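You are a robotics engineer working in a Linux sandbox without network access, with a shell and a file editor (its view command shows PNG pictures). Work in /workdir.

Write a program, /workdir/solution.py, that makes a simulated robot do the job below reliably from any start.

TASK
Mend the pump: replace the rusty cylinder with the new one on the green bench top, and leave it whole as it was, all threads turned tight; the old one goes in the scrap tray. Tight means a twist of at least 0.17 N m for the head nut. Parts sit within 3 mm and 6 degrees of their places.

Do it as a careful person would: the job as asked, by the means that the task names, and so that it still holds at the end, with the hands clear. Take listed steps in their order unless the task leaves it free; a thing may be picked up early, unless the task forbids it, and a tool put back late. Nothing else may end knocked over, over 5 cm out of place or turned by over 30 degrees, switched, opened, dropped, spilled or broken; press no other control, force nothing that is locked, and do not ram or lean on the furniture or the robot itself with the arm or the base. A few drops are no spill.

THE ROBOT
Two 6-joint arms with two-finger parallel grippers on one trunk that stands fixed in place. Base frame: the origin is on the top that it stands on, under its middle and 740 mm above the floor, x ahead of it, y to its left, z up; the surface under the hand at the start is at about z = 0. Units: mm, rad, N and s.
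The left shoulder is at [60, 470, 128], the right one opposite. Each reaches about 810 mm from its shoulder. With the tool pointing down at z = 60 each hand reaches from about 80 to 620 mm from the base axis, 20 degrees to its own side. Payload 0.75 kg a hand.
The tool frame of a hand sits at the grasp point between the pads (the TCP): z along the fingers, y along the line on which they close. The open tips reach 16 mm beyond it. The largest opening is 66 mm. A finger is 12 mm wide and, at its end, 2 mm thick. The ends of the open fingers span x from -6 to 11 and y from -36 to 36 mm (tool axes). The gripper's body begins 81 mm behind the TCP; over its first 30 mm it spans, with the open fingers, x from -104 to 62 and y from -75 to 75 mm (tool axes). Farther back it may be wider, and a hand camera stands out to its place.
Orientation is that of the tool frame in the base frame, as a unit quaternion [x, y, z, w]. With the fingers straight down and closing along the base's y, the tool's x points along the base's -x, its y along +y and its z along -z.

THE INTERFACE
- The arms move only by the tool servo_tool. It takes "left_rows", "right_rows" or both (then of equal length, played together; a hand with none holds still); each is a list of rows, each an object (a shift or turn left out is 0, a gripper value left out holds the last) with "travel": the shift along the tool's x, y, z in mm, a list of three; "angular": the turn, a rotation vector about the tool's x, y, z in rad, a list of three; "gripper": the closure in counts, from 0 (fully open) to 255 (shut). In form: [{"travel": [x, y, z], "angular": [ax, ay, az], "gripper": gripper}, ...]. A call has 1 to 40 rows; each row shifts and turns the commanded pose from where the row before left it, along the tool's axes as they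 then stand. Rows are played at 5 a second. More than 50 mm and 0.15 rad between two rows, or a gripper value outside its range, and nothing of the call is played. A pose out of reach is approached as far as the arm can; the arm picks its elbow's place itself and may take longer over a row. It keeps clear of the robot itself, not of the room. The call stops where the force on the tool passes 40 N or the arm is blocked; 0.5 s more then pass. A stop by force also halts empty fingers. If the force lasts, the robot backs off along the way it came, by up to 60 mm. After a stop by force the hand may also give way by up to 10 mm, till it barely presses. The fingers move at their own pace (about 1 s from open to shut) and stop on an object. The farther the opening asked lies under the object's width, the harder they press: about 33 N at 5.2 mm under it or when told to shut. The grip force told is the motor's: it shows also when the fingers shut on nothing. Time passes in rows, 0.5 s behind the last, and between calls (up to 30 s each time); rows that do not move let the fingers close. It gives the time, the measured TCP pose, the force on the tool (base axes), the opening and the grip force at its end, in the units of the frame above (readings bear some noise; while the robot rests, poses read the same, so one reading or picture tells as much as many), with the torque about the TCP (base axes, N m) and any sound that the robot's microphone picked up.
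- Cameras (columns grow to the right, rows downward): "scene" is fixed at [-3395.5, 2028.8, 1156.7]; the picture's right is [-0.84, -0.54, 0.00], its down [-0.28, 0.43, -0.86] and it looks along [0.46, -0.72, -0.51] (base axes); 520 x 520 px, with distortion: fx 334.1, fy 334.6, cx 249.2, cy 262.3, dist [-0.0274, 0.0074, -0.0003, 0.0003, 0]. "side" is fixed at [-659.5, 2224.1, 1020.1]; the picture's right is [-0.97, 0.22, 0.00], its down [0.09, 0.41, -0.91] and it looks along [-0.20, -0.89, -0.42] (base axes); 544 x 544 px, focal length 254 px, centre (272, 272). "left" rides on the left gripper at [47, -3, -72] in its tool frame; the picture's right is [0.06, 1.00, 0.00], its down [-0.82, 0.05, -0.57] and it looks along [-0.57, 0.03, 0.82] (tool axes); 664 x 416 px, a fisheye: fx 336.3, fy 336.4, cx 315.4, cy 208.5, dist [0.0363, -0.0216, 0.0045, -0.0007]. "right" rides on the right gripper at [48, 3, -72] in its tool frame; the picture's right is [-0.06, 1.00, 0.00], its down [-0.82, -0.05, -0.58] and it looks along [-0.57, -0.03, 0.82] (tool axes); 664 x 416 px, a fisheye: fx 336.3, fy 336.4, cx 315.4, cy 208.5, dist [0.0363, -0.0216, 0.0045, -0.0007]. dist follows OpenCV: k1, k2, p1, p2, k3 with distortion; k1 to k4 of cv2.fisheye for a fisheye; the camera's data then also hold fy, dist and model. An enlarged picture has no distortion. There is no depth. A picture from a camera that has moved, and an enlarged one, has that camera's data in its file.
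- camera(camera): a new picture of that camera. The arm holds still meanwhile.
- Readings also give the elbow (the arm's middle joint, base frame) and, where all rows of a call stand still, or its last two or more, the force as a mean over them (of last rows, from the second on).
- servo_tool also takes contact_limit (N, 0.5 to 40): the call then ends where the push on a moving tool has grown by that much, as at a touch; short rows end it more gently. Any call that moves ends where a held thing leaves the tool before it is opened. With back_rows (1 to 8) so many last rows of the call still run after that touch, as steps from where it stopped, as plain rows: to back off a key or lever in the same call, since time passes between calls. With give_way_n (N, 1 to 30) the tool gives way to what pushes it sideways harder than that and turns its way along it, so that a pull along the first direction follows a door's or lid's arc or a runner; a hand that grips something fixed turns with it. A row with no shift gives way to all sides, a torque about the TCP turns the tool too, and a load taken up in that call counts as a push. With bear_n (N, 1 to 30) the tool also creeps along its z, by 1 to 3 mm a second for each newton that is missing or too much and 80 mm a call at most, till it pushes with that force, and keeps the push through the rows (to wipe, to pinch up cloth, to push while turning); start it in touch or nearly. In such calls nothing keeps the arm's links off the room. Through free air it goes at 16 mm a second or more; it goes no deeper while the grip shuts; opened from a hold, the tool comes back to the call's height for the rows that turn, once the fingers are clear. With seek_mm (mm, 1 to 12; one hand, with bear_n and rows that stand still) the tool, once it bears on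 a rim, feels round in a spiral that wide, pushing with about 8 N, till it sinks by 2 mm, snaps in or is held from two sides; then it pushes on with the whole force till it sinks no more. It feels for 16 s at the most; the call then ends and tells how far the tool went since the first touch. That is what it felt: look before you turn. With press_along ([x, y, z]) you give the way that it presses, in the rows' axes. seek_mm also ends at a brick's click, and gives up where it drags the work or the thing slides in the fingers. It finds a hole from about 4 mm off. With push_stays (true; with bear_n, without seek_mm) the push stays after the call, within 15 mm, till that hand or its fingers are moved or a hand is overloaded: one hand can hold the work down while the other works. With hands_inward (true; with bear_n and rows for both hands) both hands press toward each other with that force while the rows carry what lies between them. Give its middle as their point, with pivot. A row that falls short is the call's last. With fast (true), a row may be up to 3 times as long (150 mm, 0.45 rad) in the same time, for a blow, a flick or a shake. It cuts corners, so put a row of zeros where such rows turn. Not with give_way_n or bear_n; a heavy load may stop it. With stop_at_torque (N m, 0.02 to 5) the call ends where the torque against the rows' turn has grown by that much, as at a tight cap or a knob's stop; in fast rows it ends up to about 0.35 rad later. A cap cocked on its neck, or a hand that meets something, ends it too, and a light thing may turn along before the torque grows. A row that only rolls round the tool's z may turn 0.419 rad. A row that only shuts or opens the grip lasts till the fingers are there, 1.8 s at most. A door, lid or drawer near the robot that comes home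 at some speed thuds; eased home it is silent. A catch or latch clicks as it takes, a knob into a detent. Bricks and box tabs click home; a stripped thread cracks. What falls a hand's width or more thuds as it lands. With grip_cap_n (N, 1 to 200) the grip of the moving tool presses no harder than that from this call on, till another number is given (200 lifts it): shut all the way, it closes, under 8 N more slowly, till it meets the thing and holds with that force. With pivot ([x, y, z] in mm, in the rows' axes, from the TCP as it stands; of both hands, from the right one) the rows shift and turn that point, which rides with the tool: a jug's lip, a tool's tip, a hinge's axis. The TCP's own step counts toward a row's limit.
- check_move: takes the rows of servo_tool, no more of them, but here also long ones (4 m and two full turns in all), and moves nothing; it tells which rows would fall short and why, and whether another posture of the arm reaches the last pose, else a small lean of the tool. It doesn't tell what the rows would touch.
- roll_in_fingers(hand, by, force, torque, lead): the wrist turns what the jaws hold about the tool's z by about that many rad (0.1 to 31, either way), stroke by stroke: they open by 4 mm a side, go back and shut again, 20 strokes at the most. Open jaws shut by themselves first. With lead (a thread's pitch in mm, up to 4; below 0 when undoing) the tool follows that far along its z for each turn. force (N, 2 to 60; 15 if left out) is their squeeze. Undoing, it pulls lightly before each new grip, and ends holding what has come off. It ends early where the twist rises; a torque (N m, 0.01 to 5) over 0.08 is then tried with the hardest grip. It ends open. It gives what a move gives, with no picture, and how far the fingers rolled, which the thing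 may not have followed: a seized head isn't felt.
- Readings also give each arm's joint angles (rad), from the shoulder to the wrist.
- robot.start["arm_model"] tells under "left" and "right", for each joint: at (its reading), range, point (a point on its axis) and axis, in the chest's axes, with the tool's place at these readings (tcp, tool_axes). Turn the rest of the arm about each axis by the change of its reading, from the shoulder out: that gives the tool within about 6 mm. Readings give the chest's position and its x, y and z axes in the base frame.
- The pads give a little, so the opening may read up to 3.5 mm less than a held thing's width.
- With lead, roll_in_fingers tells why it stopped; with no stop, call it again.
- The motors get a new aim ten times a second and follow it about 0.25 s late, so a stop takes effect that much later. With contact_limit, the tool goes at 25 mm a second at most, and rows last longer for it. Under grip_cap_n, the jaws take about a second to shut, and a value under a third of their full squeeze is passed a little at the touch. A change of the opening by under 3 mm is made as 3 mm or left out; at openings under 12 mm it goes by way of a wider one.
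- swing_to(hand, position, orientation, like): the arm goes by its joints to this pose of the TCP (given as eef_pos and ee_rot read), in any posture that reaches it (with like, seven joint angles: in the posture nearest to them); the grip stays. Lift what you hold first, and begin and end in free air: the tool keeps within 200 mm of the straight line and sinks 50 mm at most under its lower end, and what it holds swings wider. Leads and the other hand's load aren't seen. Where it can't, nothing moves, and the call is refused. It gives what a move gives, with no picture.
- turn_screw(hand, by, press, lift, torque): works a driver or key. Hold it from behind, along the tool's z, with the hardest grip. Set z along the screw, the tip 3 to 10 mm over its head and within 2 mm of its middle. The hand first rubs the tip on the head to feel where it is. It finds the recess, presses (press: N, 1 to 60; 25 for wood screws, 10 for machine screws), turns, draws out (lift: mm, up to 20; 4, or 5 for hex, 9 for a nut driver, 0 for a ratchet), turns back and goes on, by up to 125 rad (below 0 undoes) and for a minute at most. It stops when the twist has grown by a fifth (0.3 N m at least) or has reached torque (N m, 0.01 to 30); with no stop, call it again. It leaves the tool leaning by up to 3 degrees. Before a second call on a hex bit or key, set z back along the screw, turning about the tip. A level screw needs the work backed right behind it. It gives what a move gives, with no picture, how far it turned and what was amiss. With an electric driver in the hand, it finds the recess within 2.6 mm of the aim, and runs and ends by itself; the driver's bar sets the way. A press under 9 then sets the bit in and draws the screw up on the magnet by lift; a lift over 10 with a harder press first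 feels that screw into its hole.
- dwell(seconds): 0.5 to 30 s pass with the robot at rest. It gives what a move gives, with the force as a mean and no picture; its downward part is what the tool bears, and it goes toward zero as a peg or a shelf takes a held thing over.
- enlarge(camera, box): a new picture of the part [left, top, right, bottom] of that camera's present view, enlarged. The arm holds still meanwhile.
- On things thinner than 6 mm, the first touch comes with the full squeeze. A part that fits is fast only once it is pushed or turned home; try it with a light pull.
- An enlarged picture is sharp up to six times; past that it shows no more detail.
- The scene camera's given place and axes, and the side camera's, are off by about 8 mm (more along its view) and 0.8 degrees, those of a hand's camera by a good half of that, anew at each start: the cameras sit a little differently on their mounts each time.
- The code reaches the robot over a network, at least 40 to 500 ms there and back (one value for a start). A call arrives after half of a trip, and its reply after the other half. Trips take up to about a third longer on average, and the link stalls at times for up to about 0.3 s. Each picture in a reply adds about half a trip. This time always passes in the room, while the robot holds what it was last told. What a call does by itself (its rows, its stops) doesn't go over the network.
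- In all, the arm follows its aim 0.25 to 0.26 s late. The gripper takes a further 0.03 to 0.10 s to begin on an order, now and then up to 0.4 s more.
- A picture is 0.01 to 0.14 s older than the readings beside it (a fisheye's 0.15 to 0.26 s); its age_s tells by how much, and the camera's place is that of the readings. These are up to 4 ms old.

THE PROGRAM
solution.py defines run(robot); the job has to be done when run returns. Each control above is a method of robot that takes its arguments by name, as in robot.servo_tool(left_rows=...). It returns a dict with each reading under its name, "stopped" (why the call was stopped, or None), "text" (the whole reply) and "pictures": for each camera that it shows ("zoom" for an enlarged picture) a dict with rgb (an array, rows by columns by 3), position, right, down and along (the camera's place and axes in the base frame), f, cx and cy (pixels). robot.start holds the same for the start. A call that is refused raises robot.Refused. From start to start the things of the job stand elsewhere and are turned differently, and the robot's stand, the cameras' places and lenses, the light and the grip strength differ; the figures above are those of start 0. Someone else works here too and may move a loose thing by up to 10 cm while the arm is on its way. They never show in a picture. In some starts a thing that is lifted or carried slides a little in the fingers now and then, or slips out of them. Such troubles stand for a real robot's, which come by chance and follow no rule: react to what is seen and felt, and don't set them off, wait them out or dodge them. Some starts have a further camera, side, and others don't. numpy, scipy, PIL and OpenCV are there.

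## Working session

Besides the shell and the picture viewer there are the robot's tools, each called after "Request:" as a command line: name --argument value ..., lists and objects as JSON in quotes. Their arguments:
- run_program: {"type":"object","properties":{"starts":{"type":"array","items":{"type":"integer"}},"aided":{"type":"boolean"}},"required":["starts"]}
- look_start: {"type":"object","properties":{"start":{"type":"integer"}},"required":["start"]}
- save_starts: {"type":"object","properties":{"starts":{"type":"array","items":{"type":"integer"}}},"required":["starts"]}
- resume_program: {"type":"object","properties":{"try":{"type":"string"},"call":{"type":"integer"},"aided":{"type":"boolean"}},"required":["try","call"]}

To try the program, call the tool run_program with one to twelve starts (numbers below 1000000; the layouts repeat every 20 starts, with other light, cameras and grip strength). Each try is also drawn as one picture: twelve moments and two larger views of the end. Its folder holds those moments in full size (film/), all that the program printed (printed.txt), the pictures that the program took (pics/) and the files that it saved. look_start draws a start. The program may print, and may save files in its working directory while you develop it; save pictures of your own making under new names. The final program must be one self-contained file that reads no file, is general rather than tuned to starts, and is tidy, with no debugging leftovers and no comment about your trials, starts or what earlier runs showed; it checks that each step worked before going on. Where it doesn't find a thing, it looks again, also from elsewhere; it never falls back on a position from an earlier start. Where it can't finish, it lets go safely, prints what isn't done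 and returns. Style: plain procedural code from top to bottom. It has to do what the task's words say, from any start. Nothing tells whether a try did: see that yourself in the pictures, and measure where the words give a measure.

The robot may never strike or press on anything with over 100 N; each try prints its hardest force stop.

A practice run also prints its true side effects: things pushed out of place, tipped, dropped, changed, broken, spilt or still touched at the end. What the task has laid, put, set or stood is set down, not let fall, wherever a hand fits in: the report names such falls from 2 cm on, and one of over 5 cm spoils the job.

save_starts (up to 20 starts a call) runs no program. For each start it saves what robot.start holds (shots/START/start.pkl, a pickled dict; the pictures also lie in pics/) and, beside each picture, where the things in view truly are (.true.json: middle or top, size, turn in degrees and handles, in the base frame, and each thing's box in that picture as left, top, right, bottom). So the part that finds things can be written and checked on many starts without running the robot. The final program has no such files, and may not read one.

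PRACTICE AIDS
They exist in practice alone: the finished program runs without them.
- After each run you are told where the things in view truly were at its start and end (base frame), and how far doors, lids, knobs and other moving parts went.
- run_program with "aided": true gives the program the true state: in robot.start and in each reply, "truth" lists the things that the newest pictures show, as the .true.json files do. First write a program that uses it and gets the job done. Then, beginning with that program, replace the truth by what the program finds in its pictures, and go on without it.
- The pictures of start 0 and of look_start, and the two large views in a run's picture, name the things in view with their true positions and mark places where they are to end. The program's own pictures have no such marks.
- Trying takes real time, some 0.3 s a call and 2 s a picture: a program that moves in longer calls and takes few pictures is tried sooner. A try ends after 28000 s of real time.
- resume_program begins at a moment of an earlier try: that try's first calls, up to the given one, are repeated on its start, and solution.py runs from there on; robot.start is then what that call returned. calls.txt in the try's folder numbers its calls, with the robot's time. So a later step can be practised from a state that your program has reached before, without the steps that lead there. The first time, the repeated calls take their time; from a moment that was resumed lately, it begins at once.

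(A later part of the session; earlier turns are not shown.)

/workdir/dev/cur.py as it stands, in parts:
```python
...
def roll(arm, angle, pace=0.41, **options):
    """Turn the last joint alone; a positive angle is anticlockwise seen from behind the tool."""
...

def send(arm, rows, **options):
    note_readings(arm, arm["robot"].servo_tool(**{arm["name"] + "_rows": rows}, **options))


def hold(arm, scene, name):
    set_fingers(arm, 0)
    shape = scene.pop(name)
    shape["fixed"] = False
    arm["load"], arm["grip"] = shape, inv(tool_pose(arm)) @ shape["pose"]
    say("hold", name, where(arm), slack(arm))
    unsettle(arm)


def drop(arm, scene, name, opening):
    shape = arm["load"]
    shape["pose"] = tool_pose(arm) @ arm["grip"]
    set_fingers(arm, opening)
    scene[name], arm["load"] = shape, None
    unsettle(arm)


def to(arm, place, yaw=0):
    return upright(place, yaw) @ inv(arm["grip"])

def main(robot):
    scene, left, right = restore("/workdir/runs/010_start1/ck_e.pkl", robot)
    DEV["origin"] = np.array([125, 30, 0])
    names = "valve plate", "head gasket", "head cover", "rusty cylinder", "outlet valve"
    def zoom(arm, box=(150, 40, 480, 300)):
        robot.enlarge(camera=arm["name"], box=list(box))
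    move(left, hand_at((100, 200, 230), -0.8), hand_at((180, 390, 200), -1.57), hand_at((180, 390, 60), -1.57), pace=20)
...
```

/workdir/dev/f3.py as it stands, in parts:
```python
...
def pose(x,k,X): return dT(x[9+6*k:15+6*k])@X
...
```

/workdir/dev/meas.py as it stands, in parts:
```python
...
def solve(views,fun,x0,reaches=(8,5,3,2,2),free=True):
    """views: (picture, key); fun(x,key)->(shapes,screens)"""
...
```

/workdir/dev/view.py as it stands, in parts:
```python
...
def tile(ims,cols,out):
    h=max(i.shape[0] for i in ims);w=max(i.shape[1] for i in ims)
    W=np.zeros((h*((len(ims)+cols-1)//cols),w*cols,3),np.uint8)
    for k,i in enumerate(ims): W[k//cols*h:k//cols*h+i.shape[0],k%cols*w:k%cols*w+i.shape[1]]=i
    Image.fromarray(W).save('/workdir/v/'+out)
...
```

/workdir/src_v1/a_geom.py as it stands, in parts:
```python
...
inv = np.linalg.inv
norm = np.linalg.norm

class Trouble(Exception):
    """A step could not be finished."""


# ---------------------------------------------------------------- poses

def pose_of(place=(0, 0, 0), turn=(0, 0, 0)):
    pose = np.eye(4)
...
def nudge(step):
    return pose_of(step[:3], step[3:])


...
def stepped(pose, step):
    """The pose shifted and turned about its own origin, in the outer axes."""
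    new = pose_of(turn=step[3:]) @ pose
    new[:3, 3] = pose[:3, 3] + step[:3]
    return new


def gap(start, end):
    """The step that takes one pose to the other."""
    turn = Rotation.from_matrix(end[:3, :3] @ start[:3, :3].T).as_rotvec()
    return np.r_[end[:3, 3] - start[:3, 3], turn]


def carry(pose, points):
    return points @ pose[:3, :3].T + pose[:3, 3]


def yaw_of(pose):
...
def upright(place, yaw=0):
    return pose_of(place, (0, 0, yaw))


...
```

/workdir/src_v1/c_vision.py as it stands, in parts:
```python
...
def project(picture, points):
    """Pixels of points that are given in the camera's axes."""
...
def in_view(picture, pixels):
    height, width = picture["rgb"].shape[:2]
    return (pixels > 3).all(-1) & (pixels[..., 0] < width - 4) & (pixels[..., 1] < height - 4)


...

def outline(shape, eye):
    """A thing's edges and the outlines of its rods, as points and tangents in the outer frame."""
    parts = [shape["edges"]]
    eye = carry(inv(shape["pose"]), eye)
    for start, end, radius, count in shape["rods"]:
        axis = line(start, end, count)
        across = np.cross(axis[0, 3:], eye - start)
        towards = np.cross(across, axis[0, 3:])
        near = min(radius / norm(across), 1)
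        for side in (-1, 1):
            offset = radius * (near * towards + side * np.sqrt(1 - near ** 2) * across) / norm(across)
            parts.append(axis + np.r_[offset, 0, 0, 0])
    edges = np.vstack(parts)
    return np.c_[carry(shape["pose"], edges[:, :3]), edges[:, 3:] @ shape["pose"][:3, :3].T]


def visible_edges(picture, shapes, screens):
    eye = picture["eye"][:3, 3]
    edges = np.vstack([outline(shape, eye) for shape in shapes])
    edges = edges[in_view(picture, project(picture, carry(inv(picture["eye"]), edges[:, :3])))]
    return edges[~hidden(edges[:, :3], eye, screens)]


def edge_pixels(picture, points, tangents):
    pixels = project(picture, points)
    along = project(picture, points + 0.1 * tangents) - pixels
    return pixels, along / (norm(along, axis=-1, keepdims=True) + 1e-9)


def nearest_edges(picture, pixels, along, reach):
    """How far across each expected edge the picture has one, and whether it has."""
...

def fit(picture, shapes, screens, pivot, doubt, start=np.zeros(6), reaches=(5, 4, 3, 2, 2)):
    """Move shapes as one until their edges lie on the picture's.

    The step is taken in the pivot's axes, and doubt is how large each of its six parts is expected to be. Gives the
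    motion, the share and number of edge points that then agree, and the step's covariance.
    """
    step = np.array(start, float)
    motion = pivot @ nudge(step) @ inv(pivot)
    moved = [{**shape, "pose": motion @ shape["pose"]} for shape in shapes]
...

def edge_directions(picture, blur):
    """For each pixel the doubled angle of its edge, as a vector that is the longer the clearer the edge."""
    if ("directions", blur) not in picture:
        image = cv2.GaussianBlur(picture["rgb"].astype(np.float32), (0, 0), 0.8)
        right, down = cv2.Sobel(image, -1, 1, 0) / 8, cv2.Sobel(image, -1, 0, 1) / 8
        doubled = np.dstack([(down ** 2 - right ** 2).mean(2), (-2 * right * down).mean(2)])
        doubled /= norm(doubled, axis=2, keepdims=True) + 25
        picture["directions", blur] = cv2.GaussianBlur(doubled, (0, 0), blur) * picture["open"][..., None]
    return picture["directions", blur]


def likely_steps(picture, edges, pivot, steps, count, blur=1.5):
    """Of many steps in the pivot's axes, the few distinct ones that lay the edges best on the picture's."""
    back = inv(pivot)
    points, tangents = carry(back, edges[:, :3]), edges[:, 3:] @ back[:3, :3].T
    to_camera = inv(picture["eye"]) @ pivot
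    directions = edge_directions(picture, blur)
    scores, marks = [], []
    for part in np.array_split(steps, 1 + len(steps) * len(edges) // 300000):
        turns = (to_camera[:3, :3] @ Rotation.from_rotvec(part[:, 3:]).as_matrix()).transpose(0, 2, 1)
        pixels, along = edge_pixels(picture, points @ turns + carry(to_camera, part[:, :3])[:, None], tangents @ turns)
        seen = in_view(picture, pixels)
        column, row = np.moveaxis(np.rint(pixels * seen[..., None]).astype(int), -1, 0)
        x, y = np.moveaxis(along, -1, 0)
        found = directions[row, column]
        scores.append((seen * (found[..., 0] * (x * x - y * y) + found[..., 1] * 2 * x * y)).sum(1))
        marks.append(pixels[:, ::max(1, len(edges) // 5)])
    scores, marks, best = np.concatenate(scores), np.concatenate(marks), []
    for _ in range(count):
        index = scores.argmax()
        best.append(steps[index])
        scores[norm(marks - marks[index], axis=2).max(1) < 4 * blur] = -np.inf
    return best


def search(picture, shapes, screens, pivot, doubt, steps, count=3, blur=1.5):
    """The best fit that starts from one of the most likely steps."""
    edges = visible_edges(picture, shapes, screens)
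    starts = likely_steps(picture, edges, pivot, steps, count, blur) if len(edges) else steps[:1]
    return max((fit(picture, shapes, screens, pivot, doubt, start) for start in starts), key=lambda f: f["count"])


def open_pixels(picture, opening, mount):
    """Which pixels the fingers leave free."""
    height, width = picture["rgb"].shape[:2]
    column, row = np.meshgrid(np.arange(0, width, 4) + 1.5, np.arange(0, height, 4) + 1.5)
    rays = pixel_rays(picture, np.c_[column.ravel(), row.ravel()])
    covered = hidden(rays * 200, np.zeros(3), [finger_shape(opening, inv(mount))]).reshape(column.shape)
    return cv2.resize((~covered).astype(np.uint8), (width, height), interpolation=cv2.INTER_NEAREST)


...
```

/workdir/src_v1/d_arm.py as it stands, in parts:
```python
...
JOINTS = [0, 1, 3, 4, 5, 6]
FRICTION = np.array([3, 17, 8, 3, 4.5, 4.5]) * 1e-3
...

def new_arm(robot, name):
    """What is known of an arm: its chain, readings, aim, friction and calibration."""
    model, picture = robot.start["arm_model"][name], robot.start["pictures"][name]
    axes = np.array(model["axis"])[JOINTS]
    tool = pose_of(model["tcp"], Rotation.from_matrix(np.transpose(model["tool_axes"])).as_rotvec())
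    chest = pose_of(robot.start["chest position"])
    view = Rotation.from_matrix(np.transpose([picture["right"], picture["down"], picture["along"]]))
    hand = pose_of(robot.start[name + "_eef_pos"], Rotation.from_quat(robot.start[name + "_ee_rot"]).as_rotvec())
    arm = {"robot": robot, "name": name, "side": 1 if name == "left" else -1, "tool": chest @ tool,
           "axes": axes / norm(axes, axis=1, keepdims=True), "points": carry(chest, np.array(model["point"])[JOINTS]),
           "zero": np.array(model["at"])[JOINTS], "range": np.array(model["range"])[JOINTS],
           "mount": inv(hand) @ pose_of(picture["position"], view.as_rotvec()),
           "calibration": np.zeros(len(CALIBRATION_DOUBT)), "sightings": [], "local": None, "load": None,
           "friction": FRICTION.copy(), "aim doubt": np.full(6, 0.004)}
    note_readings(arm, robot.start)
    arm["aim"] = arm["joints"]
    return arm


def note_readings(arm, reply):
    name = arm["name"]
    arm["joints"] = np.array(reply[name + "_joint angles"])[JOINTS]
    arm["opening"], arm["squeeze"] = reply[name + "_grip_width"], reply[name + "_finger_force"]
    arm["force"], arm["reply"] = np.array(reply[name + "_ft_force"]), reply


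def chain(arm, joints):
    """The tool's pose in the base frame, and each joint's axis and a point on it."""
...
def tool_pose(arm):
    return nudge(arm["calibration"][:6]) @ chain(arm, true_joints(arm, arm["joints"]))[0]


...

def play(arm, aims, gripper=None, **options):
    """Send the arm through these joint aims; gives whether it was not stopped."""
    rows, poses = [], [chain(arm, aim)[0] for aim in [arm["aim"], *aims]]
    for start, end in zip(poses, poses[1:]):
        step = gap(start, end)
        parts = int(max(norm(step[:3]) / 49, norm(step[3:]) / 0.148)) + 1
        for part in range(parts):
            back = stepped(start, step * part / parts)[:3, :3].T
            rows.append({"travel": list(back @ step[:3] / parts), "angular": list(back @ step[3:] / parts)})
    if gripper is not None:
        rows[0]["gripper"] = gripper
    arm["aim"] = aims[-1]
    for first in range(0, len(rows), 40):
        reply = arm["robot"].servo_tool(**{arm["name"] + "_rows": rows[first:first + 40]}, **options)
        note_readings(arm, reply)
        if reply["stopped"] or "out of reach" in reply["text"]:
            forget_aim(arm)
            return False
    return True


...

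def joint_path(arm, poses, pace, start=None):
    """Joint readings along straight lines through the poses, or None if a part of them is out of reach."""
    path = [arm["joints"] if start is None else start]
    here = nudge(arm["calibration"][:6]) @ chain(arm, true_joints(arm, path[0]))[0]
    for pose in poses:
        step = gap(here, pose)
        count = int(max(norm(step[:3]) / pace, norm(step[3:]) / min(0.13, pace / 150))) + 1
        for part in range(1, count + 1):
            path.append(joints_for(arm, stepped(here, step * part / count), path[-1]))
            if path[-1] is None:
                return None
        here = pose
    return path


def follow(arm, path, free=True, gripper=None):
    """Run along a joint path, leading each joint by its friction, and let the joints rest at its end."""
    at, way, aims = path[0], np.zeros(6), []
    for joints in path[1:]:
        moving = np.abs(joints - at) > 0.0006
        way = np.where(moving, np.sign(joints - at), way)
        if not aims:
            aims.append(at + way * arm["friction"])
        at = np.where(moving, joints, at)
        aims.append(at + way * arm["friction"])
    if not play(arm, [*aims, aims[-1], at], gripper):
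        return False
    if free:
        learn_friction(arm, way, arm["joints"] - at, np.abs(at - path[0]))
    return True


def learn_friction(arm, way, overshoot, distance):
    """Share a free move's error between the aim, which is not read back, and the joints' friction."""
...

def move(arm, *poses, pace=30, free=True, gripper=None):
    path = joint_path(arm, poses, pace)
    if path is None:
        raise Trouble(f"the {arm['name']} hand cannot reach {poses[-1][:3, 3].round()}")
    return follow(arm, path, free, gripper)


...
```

```bash
cd /workdir && python3 - <<'E'
import re
a=open('src/a_geom.py').read()
a=a.replace('''class Trouble(Exception):
    """A step could not be finished."""
''','''class Trouble(Exception):
    """The job cannot go on."""


class Setback(Trouble):
    """A step went wrong in a way that another attempt may mend."""
''')
a=a.replace('''def carry(pose, points):
    return points @ pose[:3, :3].T + pose[:3, 3]
''','''def carry(pose, points):
    """Points in the outer frame; a stack of poses gives a stack of points."""
    return points @ np.swapaxes(pose[..., :3, :3], -1, -2) + (pose[:, None, :3, 3] if pose.ndim > 2 else pose[:3, 3])
''')
open('src/a_geom.py','w').write(a)
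E
cat > src/b_shapes.py <<'E'
# ---------------------------------------------------------------- shapes
# A thing has edges (points with tangents), rods (round bars, seen by their outline) and convex solids. Its state is
# "fixed" on the pump, "loose", "held", "lost", or "riding" on another part. Of a part are also known the width and
# the height at which the fingertips pinch it, and the turns that leave it looking the same.

HEAD_Y, STUD_X, STUD_TOP, PISTON_TOP = 95, 39, 194, 133
CYLINDER_Z, PLATE_Z, GASKET_Z, NUT_Z, PORT_TOP, PIPE_Z = 100, 150, 158, 184, 189, 224
NUT_H, THREAD, PITCH, LEG = 20, 6.3, 1.0, 48
TIP = 16
FORM = ("edges", "rods", "solids", "corners")
ROUND = np.array([upright((0, 0, 0), yaw) for yaw in np.arange(24) * np.pi / 12])
TWOFOLD = ROUND[::12]


def line(start, end, count):
    start, end = np.array(start, float), np.array(end, float)
    points = np.linspace(start, end, count + 2)[1:-1]
    return np.c_[points, np.tile((end - start) / norm(end - start), (count, 1))]


def ring(x, y, z, radius, count):
    angle = np.arange(count) * 2 * np.pi / count
    cos, sin = np.cos(angle), np.sin(angle)
    return np.c_[x + radius * cos, y + radius * sin, z + 0 * cos, -sin, cos, 0 * cos]


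def oblong(x, y, z, spacing):
    corners = [(-x, -y, z), (x, -y, z), (x, y, z), (-x, y, z)]
    return [line(a, b, int(norm(np.subtract(a, b)) / spacing)) for a, b in zip(corners, corners[1:] + corners[:1])]


def block(xs, ys, zs):
    return np.array([(x, y, z) for x in xs for y in ys for z in zs])


def post(x, y, radius, zs):
    return np.vstack([ring(x, y, z, radius, 16)[:, :3] for z in zs])


def thing(kind, pose, edges, solids, rods=(), **facts):
    planes = [np.unique(ConvexHull(points).equations.round(5), axis=0) for points in solids]
    return {"kind": kind, "pose": pose, "seat": pose, "state": "loose", "edges": np.vstack(edges), "rods": list(rods),
            "solids": planes, "corners": np.unique(np.vstack(solids), axis=0), **facts}


def pump_body():
    edges = oblong(65.1, 170.1, 8, 6) + [ring(x, y, 8.5, 3.5, 8) for x in (-55, 55) for y in (-158, 158)]
    motor = post(0, 52, 45, (-160, 160))[:, [0, 2, 1]]
    solids = [block((-65, 65), (-170, 170), (0, 8)), motor, block((-50, -40), (-40, 40), (30, 72))]
    rods = []
    for y in (-HEAD_Y, HEAD_Y):
        edges += [ring(0, y, PISTON_TOP, 19.5, 28), ring(0, y, 128.2, 22, 28), ring(0, y, 133.3, 3.55, 12)]
        solids += [block((-48, 48), (y - 34, y + 34), (8, CYLINDER_Z)), post(0, y, 20, (116, 132))]
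        for x in (-STUD_X, STUD_X):
            edges.append(ring(x, y, STUD_TOP + 0.2, 2, 16))
            solids.append(post(x, y, 2.9, (CYLINDER_Z, STUD_TOP - 0.5)))
            rods.append(((x, y, CYLINDER_Z + 3), (x, y, STUD_TOP), 2.95, 18))
    return thing("body", np.eye(4), edges, solids, rods)


def cylinder_shape(pose):
    edges = [ring(0, 0, 50, 27.55, 48), ring(0, 0, 50, 23.95, 24), ring(0, 0, 48.5, 22.45, 48)]
    profile = ((0, 22.6), (0, 27.5), (48.4, 22.6), (50.2, 24.2), (50.2, 27.5))
    wall = np.stack([ring(0, 0, z, radius, 12)[:, :3] for z, radius in profile], 1)
    solids = [np.vstack(pair) for pair in zip(wall, np.roll(wall, 1, 0))]
    return thing("cylinder", pose, edges, solids, width=54.6, pinch=30, twins=ROUND)


def plate_shape(pose):
    edges = oblong(50, 27.95, 8, 4) + [ring(x, 0, 8, 3.95, 16) for x in (-STUD_X, STUD_X)]
    return thing("plate", pose, edges, [block((-50, 50), (-28, 28), (0, 8))], width=55.5, pinch=3, twins=TWOFOLD)


def valve_shape(pose):
    """The origin is that of the plate in whose pocket the valve sits."""
    edges = [ring(0, 0, 18.2, 3.95, 16)]
    return thing("valve", pose, edges, [post(0, 0, 8.5, (4, 17))], width=16.5, pinch=9, twins=ROUND)


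def gasket_shape(pose):
    solids = [block((-51.2, 51.2), (-29.2, 29.2), (-0.5, 4))]
    return thing("gasket", pose, oblong(51.15, 29.2, 0, 6), solids, width=57.9, pinch=0, twins=TWOFOLD)


def cover_shape(pose):
    """The origin is that of the gasket on which the cover sits."""
    edges = [ring(0, 0, 31.2, 9.6, 24)]
    for side in (-1, 1):
        edges += [line((side * 50, -28, 26), (side * 50, 28, 26), 16), ring(side * STUD_X, 0, 26, 4, 16)]
        for a, b in ((-50, -22.6), (-12.6, 12.6), (22.6, 50)):
            edges.append(line((a, side * 27.95, 26), (b, side * 27.95, 26), 7))
        for x in (12.55, 15.65, 19.55, 22.65):
            edges.append(line((side * x, -28, 26), (side * x, 28, 26), 8))
    solids = [block((-50, 50), (-28, 28), (4, 26)), post(0, 0, 9.5, (26, 31))]
    return thing("cover", pose, edges, solids, width=55.5, pinch=12, twins=TWOFOLD)


def nut_shape(pose):
    edges = [ring(0, 0, NUT_H + 0.2, 11.8, 36), ring(0, 0, NUT_H + 0.2, 3.1, 20)]
    solids = [post(0, 0, 12.3, (10, NUT_H)), post(0, 0, 7.5, (0, 10))]
    return thing("nut", pose, edges, solids, width=22.6, pinch=5, twins=ROUND)


def pipe_shape(pose):
    """The origin is in the middle of the bar, which runs along x; the legs point down."""
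    bend = 15
    rods = [((bend - HEAD_Y, 0, 0), (HEAD_Y - bend, 0, 0), 5, 36)]
    edges, solids = [], [post(0, 0, 5.1, np.linspace(-88, 88, 9))[:, [2, 0, 1]]]
    for side in (-1, 1):
        arc = [(side * (HEAD_Y - bend + bend * np.sin(a)), 0, bend * (np.cos(a) - 1)) for a in np.arange(5) * np.pi / 8]
        rods += [(start, end, 5, 2) for start, end in zip(arc, arc[1:])]
        rods.append((arc[-1], (side * HEAD_Y, 0, -LEG), 5, 12))
        edges.append(ring(side * HEAD_Y, 0, -LEG, 5, 12))
        solids.append(post(side * HEAD_Y, 0, 5.1, (-LEG - 0.5, -8)))
    return thing("pipe", pose, edges, solids, rods, width=7.7, pinch=-10, twins=TWOFOLD)


def tray_shape(pose):
    solids = [block((-60, 60), (-50, 50), (0, 4))]
    for side in (-1, 1):
        solids += [block((side * 56, side * 60), (-50, 50), (0, 25)), block((-60, 60), (side * 46, side * 50), (0, 25))]
    return thing("tray", pose, oblong(60, 50, 25, 5), solids, twins=TWOFOLD)


def finger_shape(opening, pose):
    edges, solids = [], []
    for side in (-1, 1):
        flip = np.array([1, side, 1])
        out = np.array([0, opening / 2, 0])
        for a, b, count in (((7, -0.1, TIP), (0.5, -0.1, TIP), 8), ((-1.17, -0.1, TIP), (-23.1, 6.07, -45), 30),
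                            ((8.65, 2, TIP), (16, 17.53, -20), 16)):
            edges.append(line((a + out) * flip, (b + out) * flip, count))
        blade = [(9.7, -0.8, 17), (-2.2, -0.8, 17), (9.7, 3, 17), (-2.2, 3, 17),
                 (22.5, 5.4, -45), (-24.5, 5.4, -45), (22.5, 30, -45), (-24.5, 30, -45)]
        solids.append((blade + out) * flip)
        solids.append(block((-25, 33), (side * (opening / 2 + 4.5), side * (opening / 2 + 45)), (-80, -42)))
    return thing("fingers", pose, edges, solids)


def stack(base, rider):
    """Make one shape of a part and the one that rides on it; a grip on the lower one lifts both."""
    base["bare"], base["rider"], rider["state"] = {key: base[key] for key in FORM}, rider, "riding"
    for key in FORM:
        base[key] = base[key] + rider[key] if isinstance(base[key], list) else np.vstack([base[key], rider[key]])


def lose(shape):
    """Note that a thing is no longer where it was thought to be, nor its rider sure to be on it."""
    shape["state"] = "lost"
    if "bare" in shape:
        shape.update(shape.pop("bare"))
        shape["rider"].update(state="lost", pose=shape["pose"])


def whole_pump():
    scene = {"body": pump_body(), "pipe": pipe_shape(upright((0, 0, PIPE_Z), np.pi / 2))}
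    for side in (-1, 1):
        for shape, x, z in ((cylinder_shape, 0, CYLINDER_Z), (plate_shape, 0, PLATE_Z), (valve_shape, 0, PLATE_Z),
                            (gasket_shape, 0, GASKET_Z), (cover_shape, 0, GASKET_Z)):
            part = shape(upright((x, side * HEAD_Y, z)))
            scene[part["kind"], side] = part
        for end in (-1, 1):
            scene["nut", side, end] = {**nut_shape(upright((end * STUD_X, side * HEAD_Y, NUT_Z))), "screwed": True}
    for shape in scene.values():
        shape["state"] = "fixed"
    for side in (-1, 1):
        stack(scene["plate", side], scene["valve", side])
        stack(scene["gasket", side], scene["cover", side])
    return scene


def present(scene, *but):
    """The things whose places are known."""
    return [shape for shape in scene.values()
            if shape["state"] in ("fixed", "loose") and not any(shape is other for other in but)]


def lowest(shape, pose=None):
    return carry(shape["pose"] if pose is None else pose, shape["corners"])[..., 2].min(-1)


def gap_to(shape, points):
    local = carry(inv(shape["pose"]), points)
    return np.min([(local @ planes[:, :3].T + planes[:, 3]).max(-1) for planes in shape["solids"]], 0)


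E
python3 - <<'E'
c=open('/workdir/src/c_vision.py').read()
i=c.index('def fit(');j=c.index('def edge_directions')
c=c[:i]+'''def edge_misses(picture, edges, pivot, step, reach):
    """For edges in the pivot's axes: how far off they show after a step, whether they show, and what a step does."""
    to_camera = inv(picture["eye"]) @ pivot
    view = to_camera @ nudge(step)
    pixels, along = edge_pixels(picture, carry(view, edges[:, :3]), edges[:, 3:] @ view[:3, :3].T)
    across, miss, found = nearest_edges(picture, pixels, along, reach)
    probes = project(picture, carry(np.array([to_camera @ nudge(step + d) for d in np.eye(6) * 1e-4]), edges[:, :3]))
    return miss, found & in_view(picture, pixels), ((probes - pixels) * across).sum(2).T / 1e-4


def fit(pictures, shapes, screens, pivot, doubt, start=np.zeros(6), reaches=(5, 4, 3, 2, 2)):
    """Move shapes as one until their edges lie on those of the pictures.

    The step is taken in the pivot's axes, and doubt is how large each of its six parts is expected to be. Gives the
    motion, and the share and number of edge points that then agree.
    """
    step = np.array(start, float)
    motion = pivot @ nudge(step) @ inv(pivot)
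    moved = [{**shape, "pose": motion @ shape["pose"]} for shape in shapes]
    views = []
    for picture in pictures:
        others = [other for other in (*screens, *picture["hand"]) if not any(other is shape for shape in shapes)]
        edges = visible_edges(picture, moved, others + (moved if screens else []))
        if len(edges) >= 8:
            views.append((picture, carry_edges(inv(motion @ pivot), edges)))
    if not views:
        return {"motion": motion, "share": 0.0, "count": 0}
    weights = np.diag(1 / np.square(doubt))
    for reach in reaches:
        miss, found, slopes = map(np.concatenate, zip(*(edge_misses(*view, pivot, step, reach) for view in views)))
        change = np.zeros(6)
        for _ in range(4):
            trust = found / (1 + ((miss - slopes @ change) / (reach / 4)) ** 2) / 0.8 ** 2
            change = np.linalg.solve(slopes.T * trust @ slopes + weights,
                                     slopes.T * trust @ miss - weights @ (step - start))
        step += change
        agree = found & (np.abs(miss - slopes @ change) < 0.8)
    return {"motion": pivot @ nudge(step) @ inv(pivot), "share": agree.mean(), "count": agree.sum()}


'''+c[j:]
c=c.replace('''    edges = np.vstack(parts)
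    return np.c_[carry(shape["pose"], edges[:, :3]), edges[:, 3:] @ shape["pose"][:3, :3].T]
''','''    return carry_edges(shape["pose"], np.vstack(parts))
''')
c=c.replace('''def outline(shape, eye):''','''def carry_edges(pose, edges):
    return np.c_[carry(pose, edges[:, :3]), edges[:, 3:] @ pose[:3, :3].T]


def outline(shape, eye):''')
c=c.replace('''    back = inv(pivot)
    points, tangents = carry(back, edges[:, :3]), edges[:, 3:] @ back[:3, :3].T
    to_camera = inv(picture["eye"]) @ pivot
    directions''','''    points, tangents = np.hsplit(carry_edges(inv(pivot), edges), 2)
    to_camera = inv(picture["eye"]) @ pivot
    directions''')
i=c.index('def search(');j=c.index('def open_pixels')
c=c[:i]+'''def search(pictures, shapes, screens, pivot, doubt, steps, count=3, blur=1.5):
    """The best fit that starts from one of the steps that are most likely in the first picture."""
    edges = visible_edges(pictures[0], shapes, [*screens, *pictures[0]["hand"], *(shapes if screens else [])])
    starts = likely_steps(pictures[0], edges, pivot, steps, count, blur) if len(edges) else steps[:1] * 0
    return max((fit(pictures, shapes, screens, pivot, doubt, start) for start in starts), key=lambda f: f["count"])


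'''+c[j:]
open('/workdir/src/c_vision.py','w').write(c)

d=open('/workdir/src/d_arm.py').read()
d=d.replace('''def new_arm(robot, name):
    """What is known of an arm: its chain, readings, aim, friction and calibration."""''','''def new_arm(robot, name, scene, bench):
    """What is known of an arm: its chain, readings, aim, friction and calibration, and the world that it works in."""''')
d=d.replace('''"friction": FRICTION.copy(), "aim doubt": np.full(6, 0.004)}''','''"friction": FRICTION.copy(), "aim doubt": np.full(6, 0.004), "scene": scene, "bench": bench}''')
d=d.replace('''    arm["joints"] = np.array(reply[name + "_joint angles"])[JOINTS]
    arm["opening"], arm["squeeze"] = reply[name + "_grip_width"], reply[name + "_finger_force"]
    arm["force"], arm["reply"] = np.array(reply[name + "_ft_force"]), reply
''','''    arm["joints"], arm["opening"] = np.array(reply[name + "_joint angles"])[JOINTS], reply[name + "_grip_width"]
    arm["reply"] = reply
''')
i=d.index('def play(');j=d.index('def joint_path')
d=d[:i]+'''def send(arm, rows, **options):
    """Play rows; a stop or a load that has left the fingers is a setback."""
    for first in range(0, len(rows), 40):
        reply = arm["robot"].servo_tool(**{arm["name"] + "_rows": rows[first:first + 40]}, **options)
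        note_readings(arm, reply)
        stop = reply["stopped"] or ("out of reach" in reply["text"] and "a pose is out of reach")
        if stop:
            arm["aim"], arm["aim doubt"] = arm["joints"], 2 * FRICTION
        load = arm["load"]
        if load and ("left the tool" in str(stop) or arm["opening"] < 0.5 * load["width"]):
            arm["load"], load["pose"] = None, tool_pose(arm) @ arm["grip"]
            lose(load)
            raise Setback(f"the {load['kind']} slipped out of the fingers")
        if stop:
            raise Setback(stop)


def rows_through(arm, aims, most=(49, 0.148)):
    """Rows that take the arm from its present aim through these joint aims."""
    rows, poses = [], [chain(arm, aim)[0] for aim in [arm["aim"], *aims]]
    for start, end in zip(poses, poses[1:]):
        step = gap(start, end)
        parts = int(max(norm(step[:3]) / most[0], norm(step[3:]) / most[1])) + 1
        for part in range(parts):
            back = stepped(start, step * part / parts)[:3, :3].T
            rows.append({"travel": list(back @ step[:3] / parts), "angular": list(back @ step[3:] / parts)})
    return rows


'''+d[j:]
d=d.replace('''            if path[-1] is None:
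                return None''','''            if path[-1] is None or np.abs(path[-1] - path[-2]).max() > 0.5:
                return None''')
d=d.replace('''    if not play(arm, [*aims, aims[-1], at], gripper):
        return False
    if free:
        learn_friction(arm, way, arm["joints"] - at, np.abs(at - path[0]))
    return True
''','''    rows = rows_through(arm, [*aims, aims[-1], at])
    if opening is not None:
        rows[0]["gripper"] = counts(opening)
    arm["aim"] = at
    send(arm, rows)
    if free:
        learn_friction(arm, way, arm["joints"] - at, np.abs(at - path[0]))
''').replace("def follow(arm, path, free=True, gripper=None):","def follow(arm, path, free=True, opening=None):")
i=d.index('def move(')
d=d[:i]+'''def move(arm, *poses, pace=30, free=True, opening=None):
    path = joint_path(arm, poses, pace)
    if path is None:
        raise Setback(f"the {arm['name']} hand cannot reach {poses[-1][:3, 3].round()}")
    follow(arm, path, free, opening)


def settle(arm, pose, within=0.6):
    for _ in range(3):
        miss = gap(tool_pose(arm), pose)
        if norm(miss[:2]) < within and abs(miss[2]) < 1.5 * within and norm(miss[3:]) < 0.008:
            break
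        move(arm, pose, pace=5)


def counts(opening):
    return float(np.clip(255 * (1 - opening / 66), 0, 255))


def set_fingers(arm, opening):
    send(arm, [{"gripper": counts(opening)}, {}])


'''
open('/workdir/src/d_arm.py','w').write(d)
E
```

```text
(no output)
```

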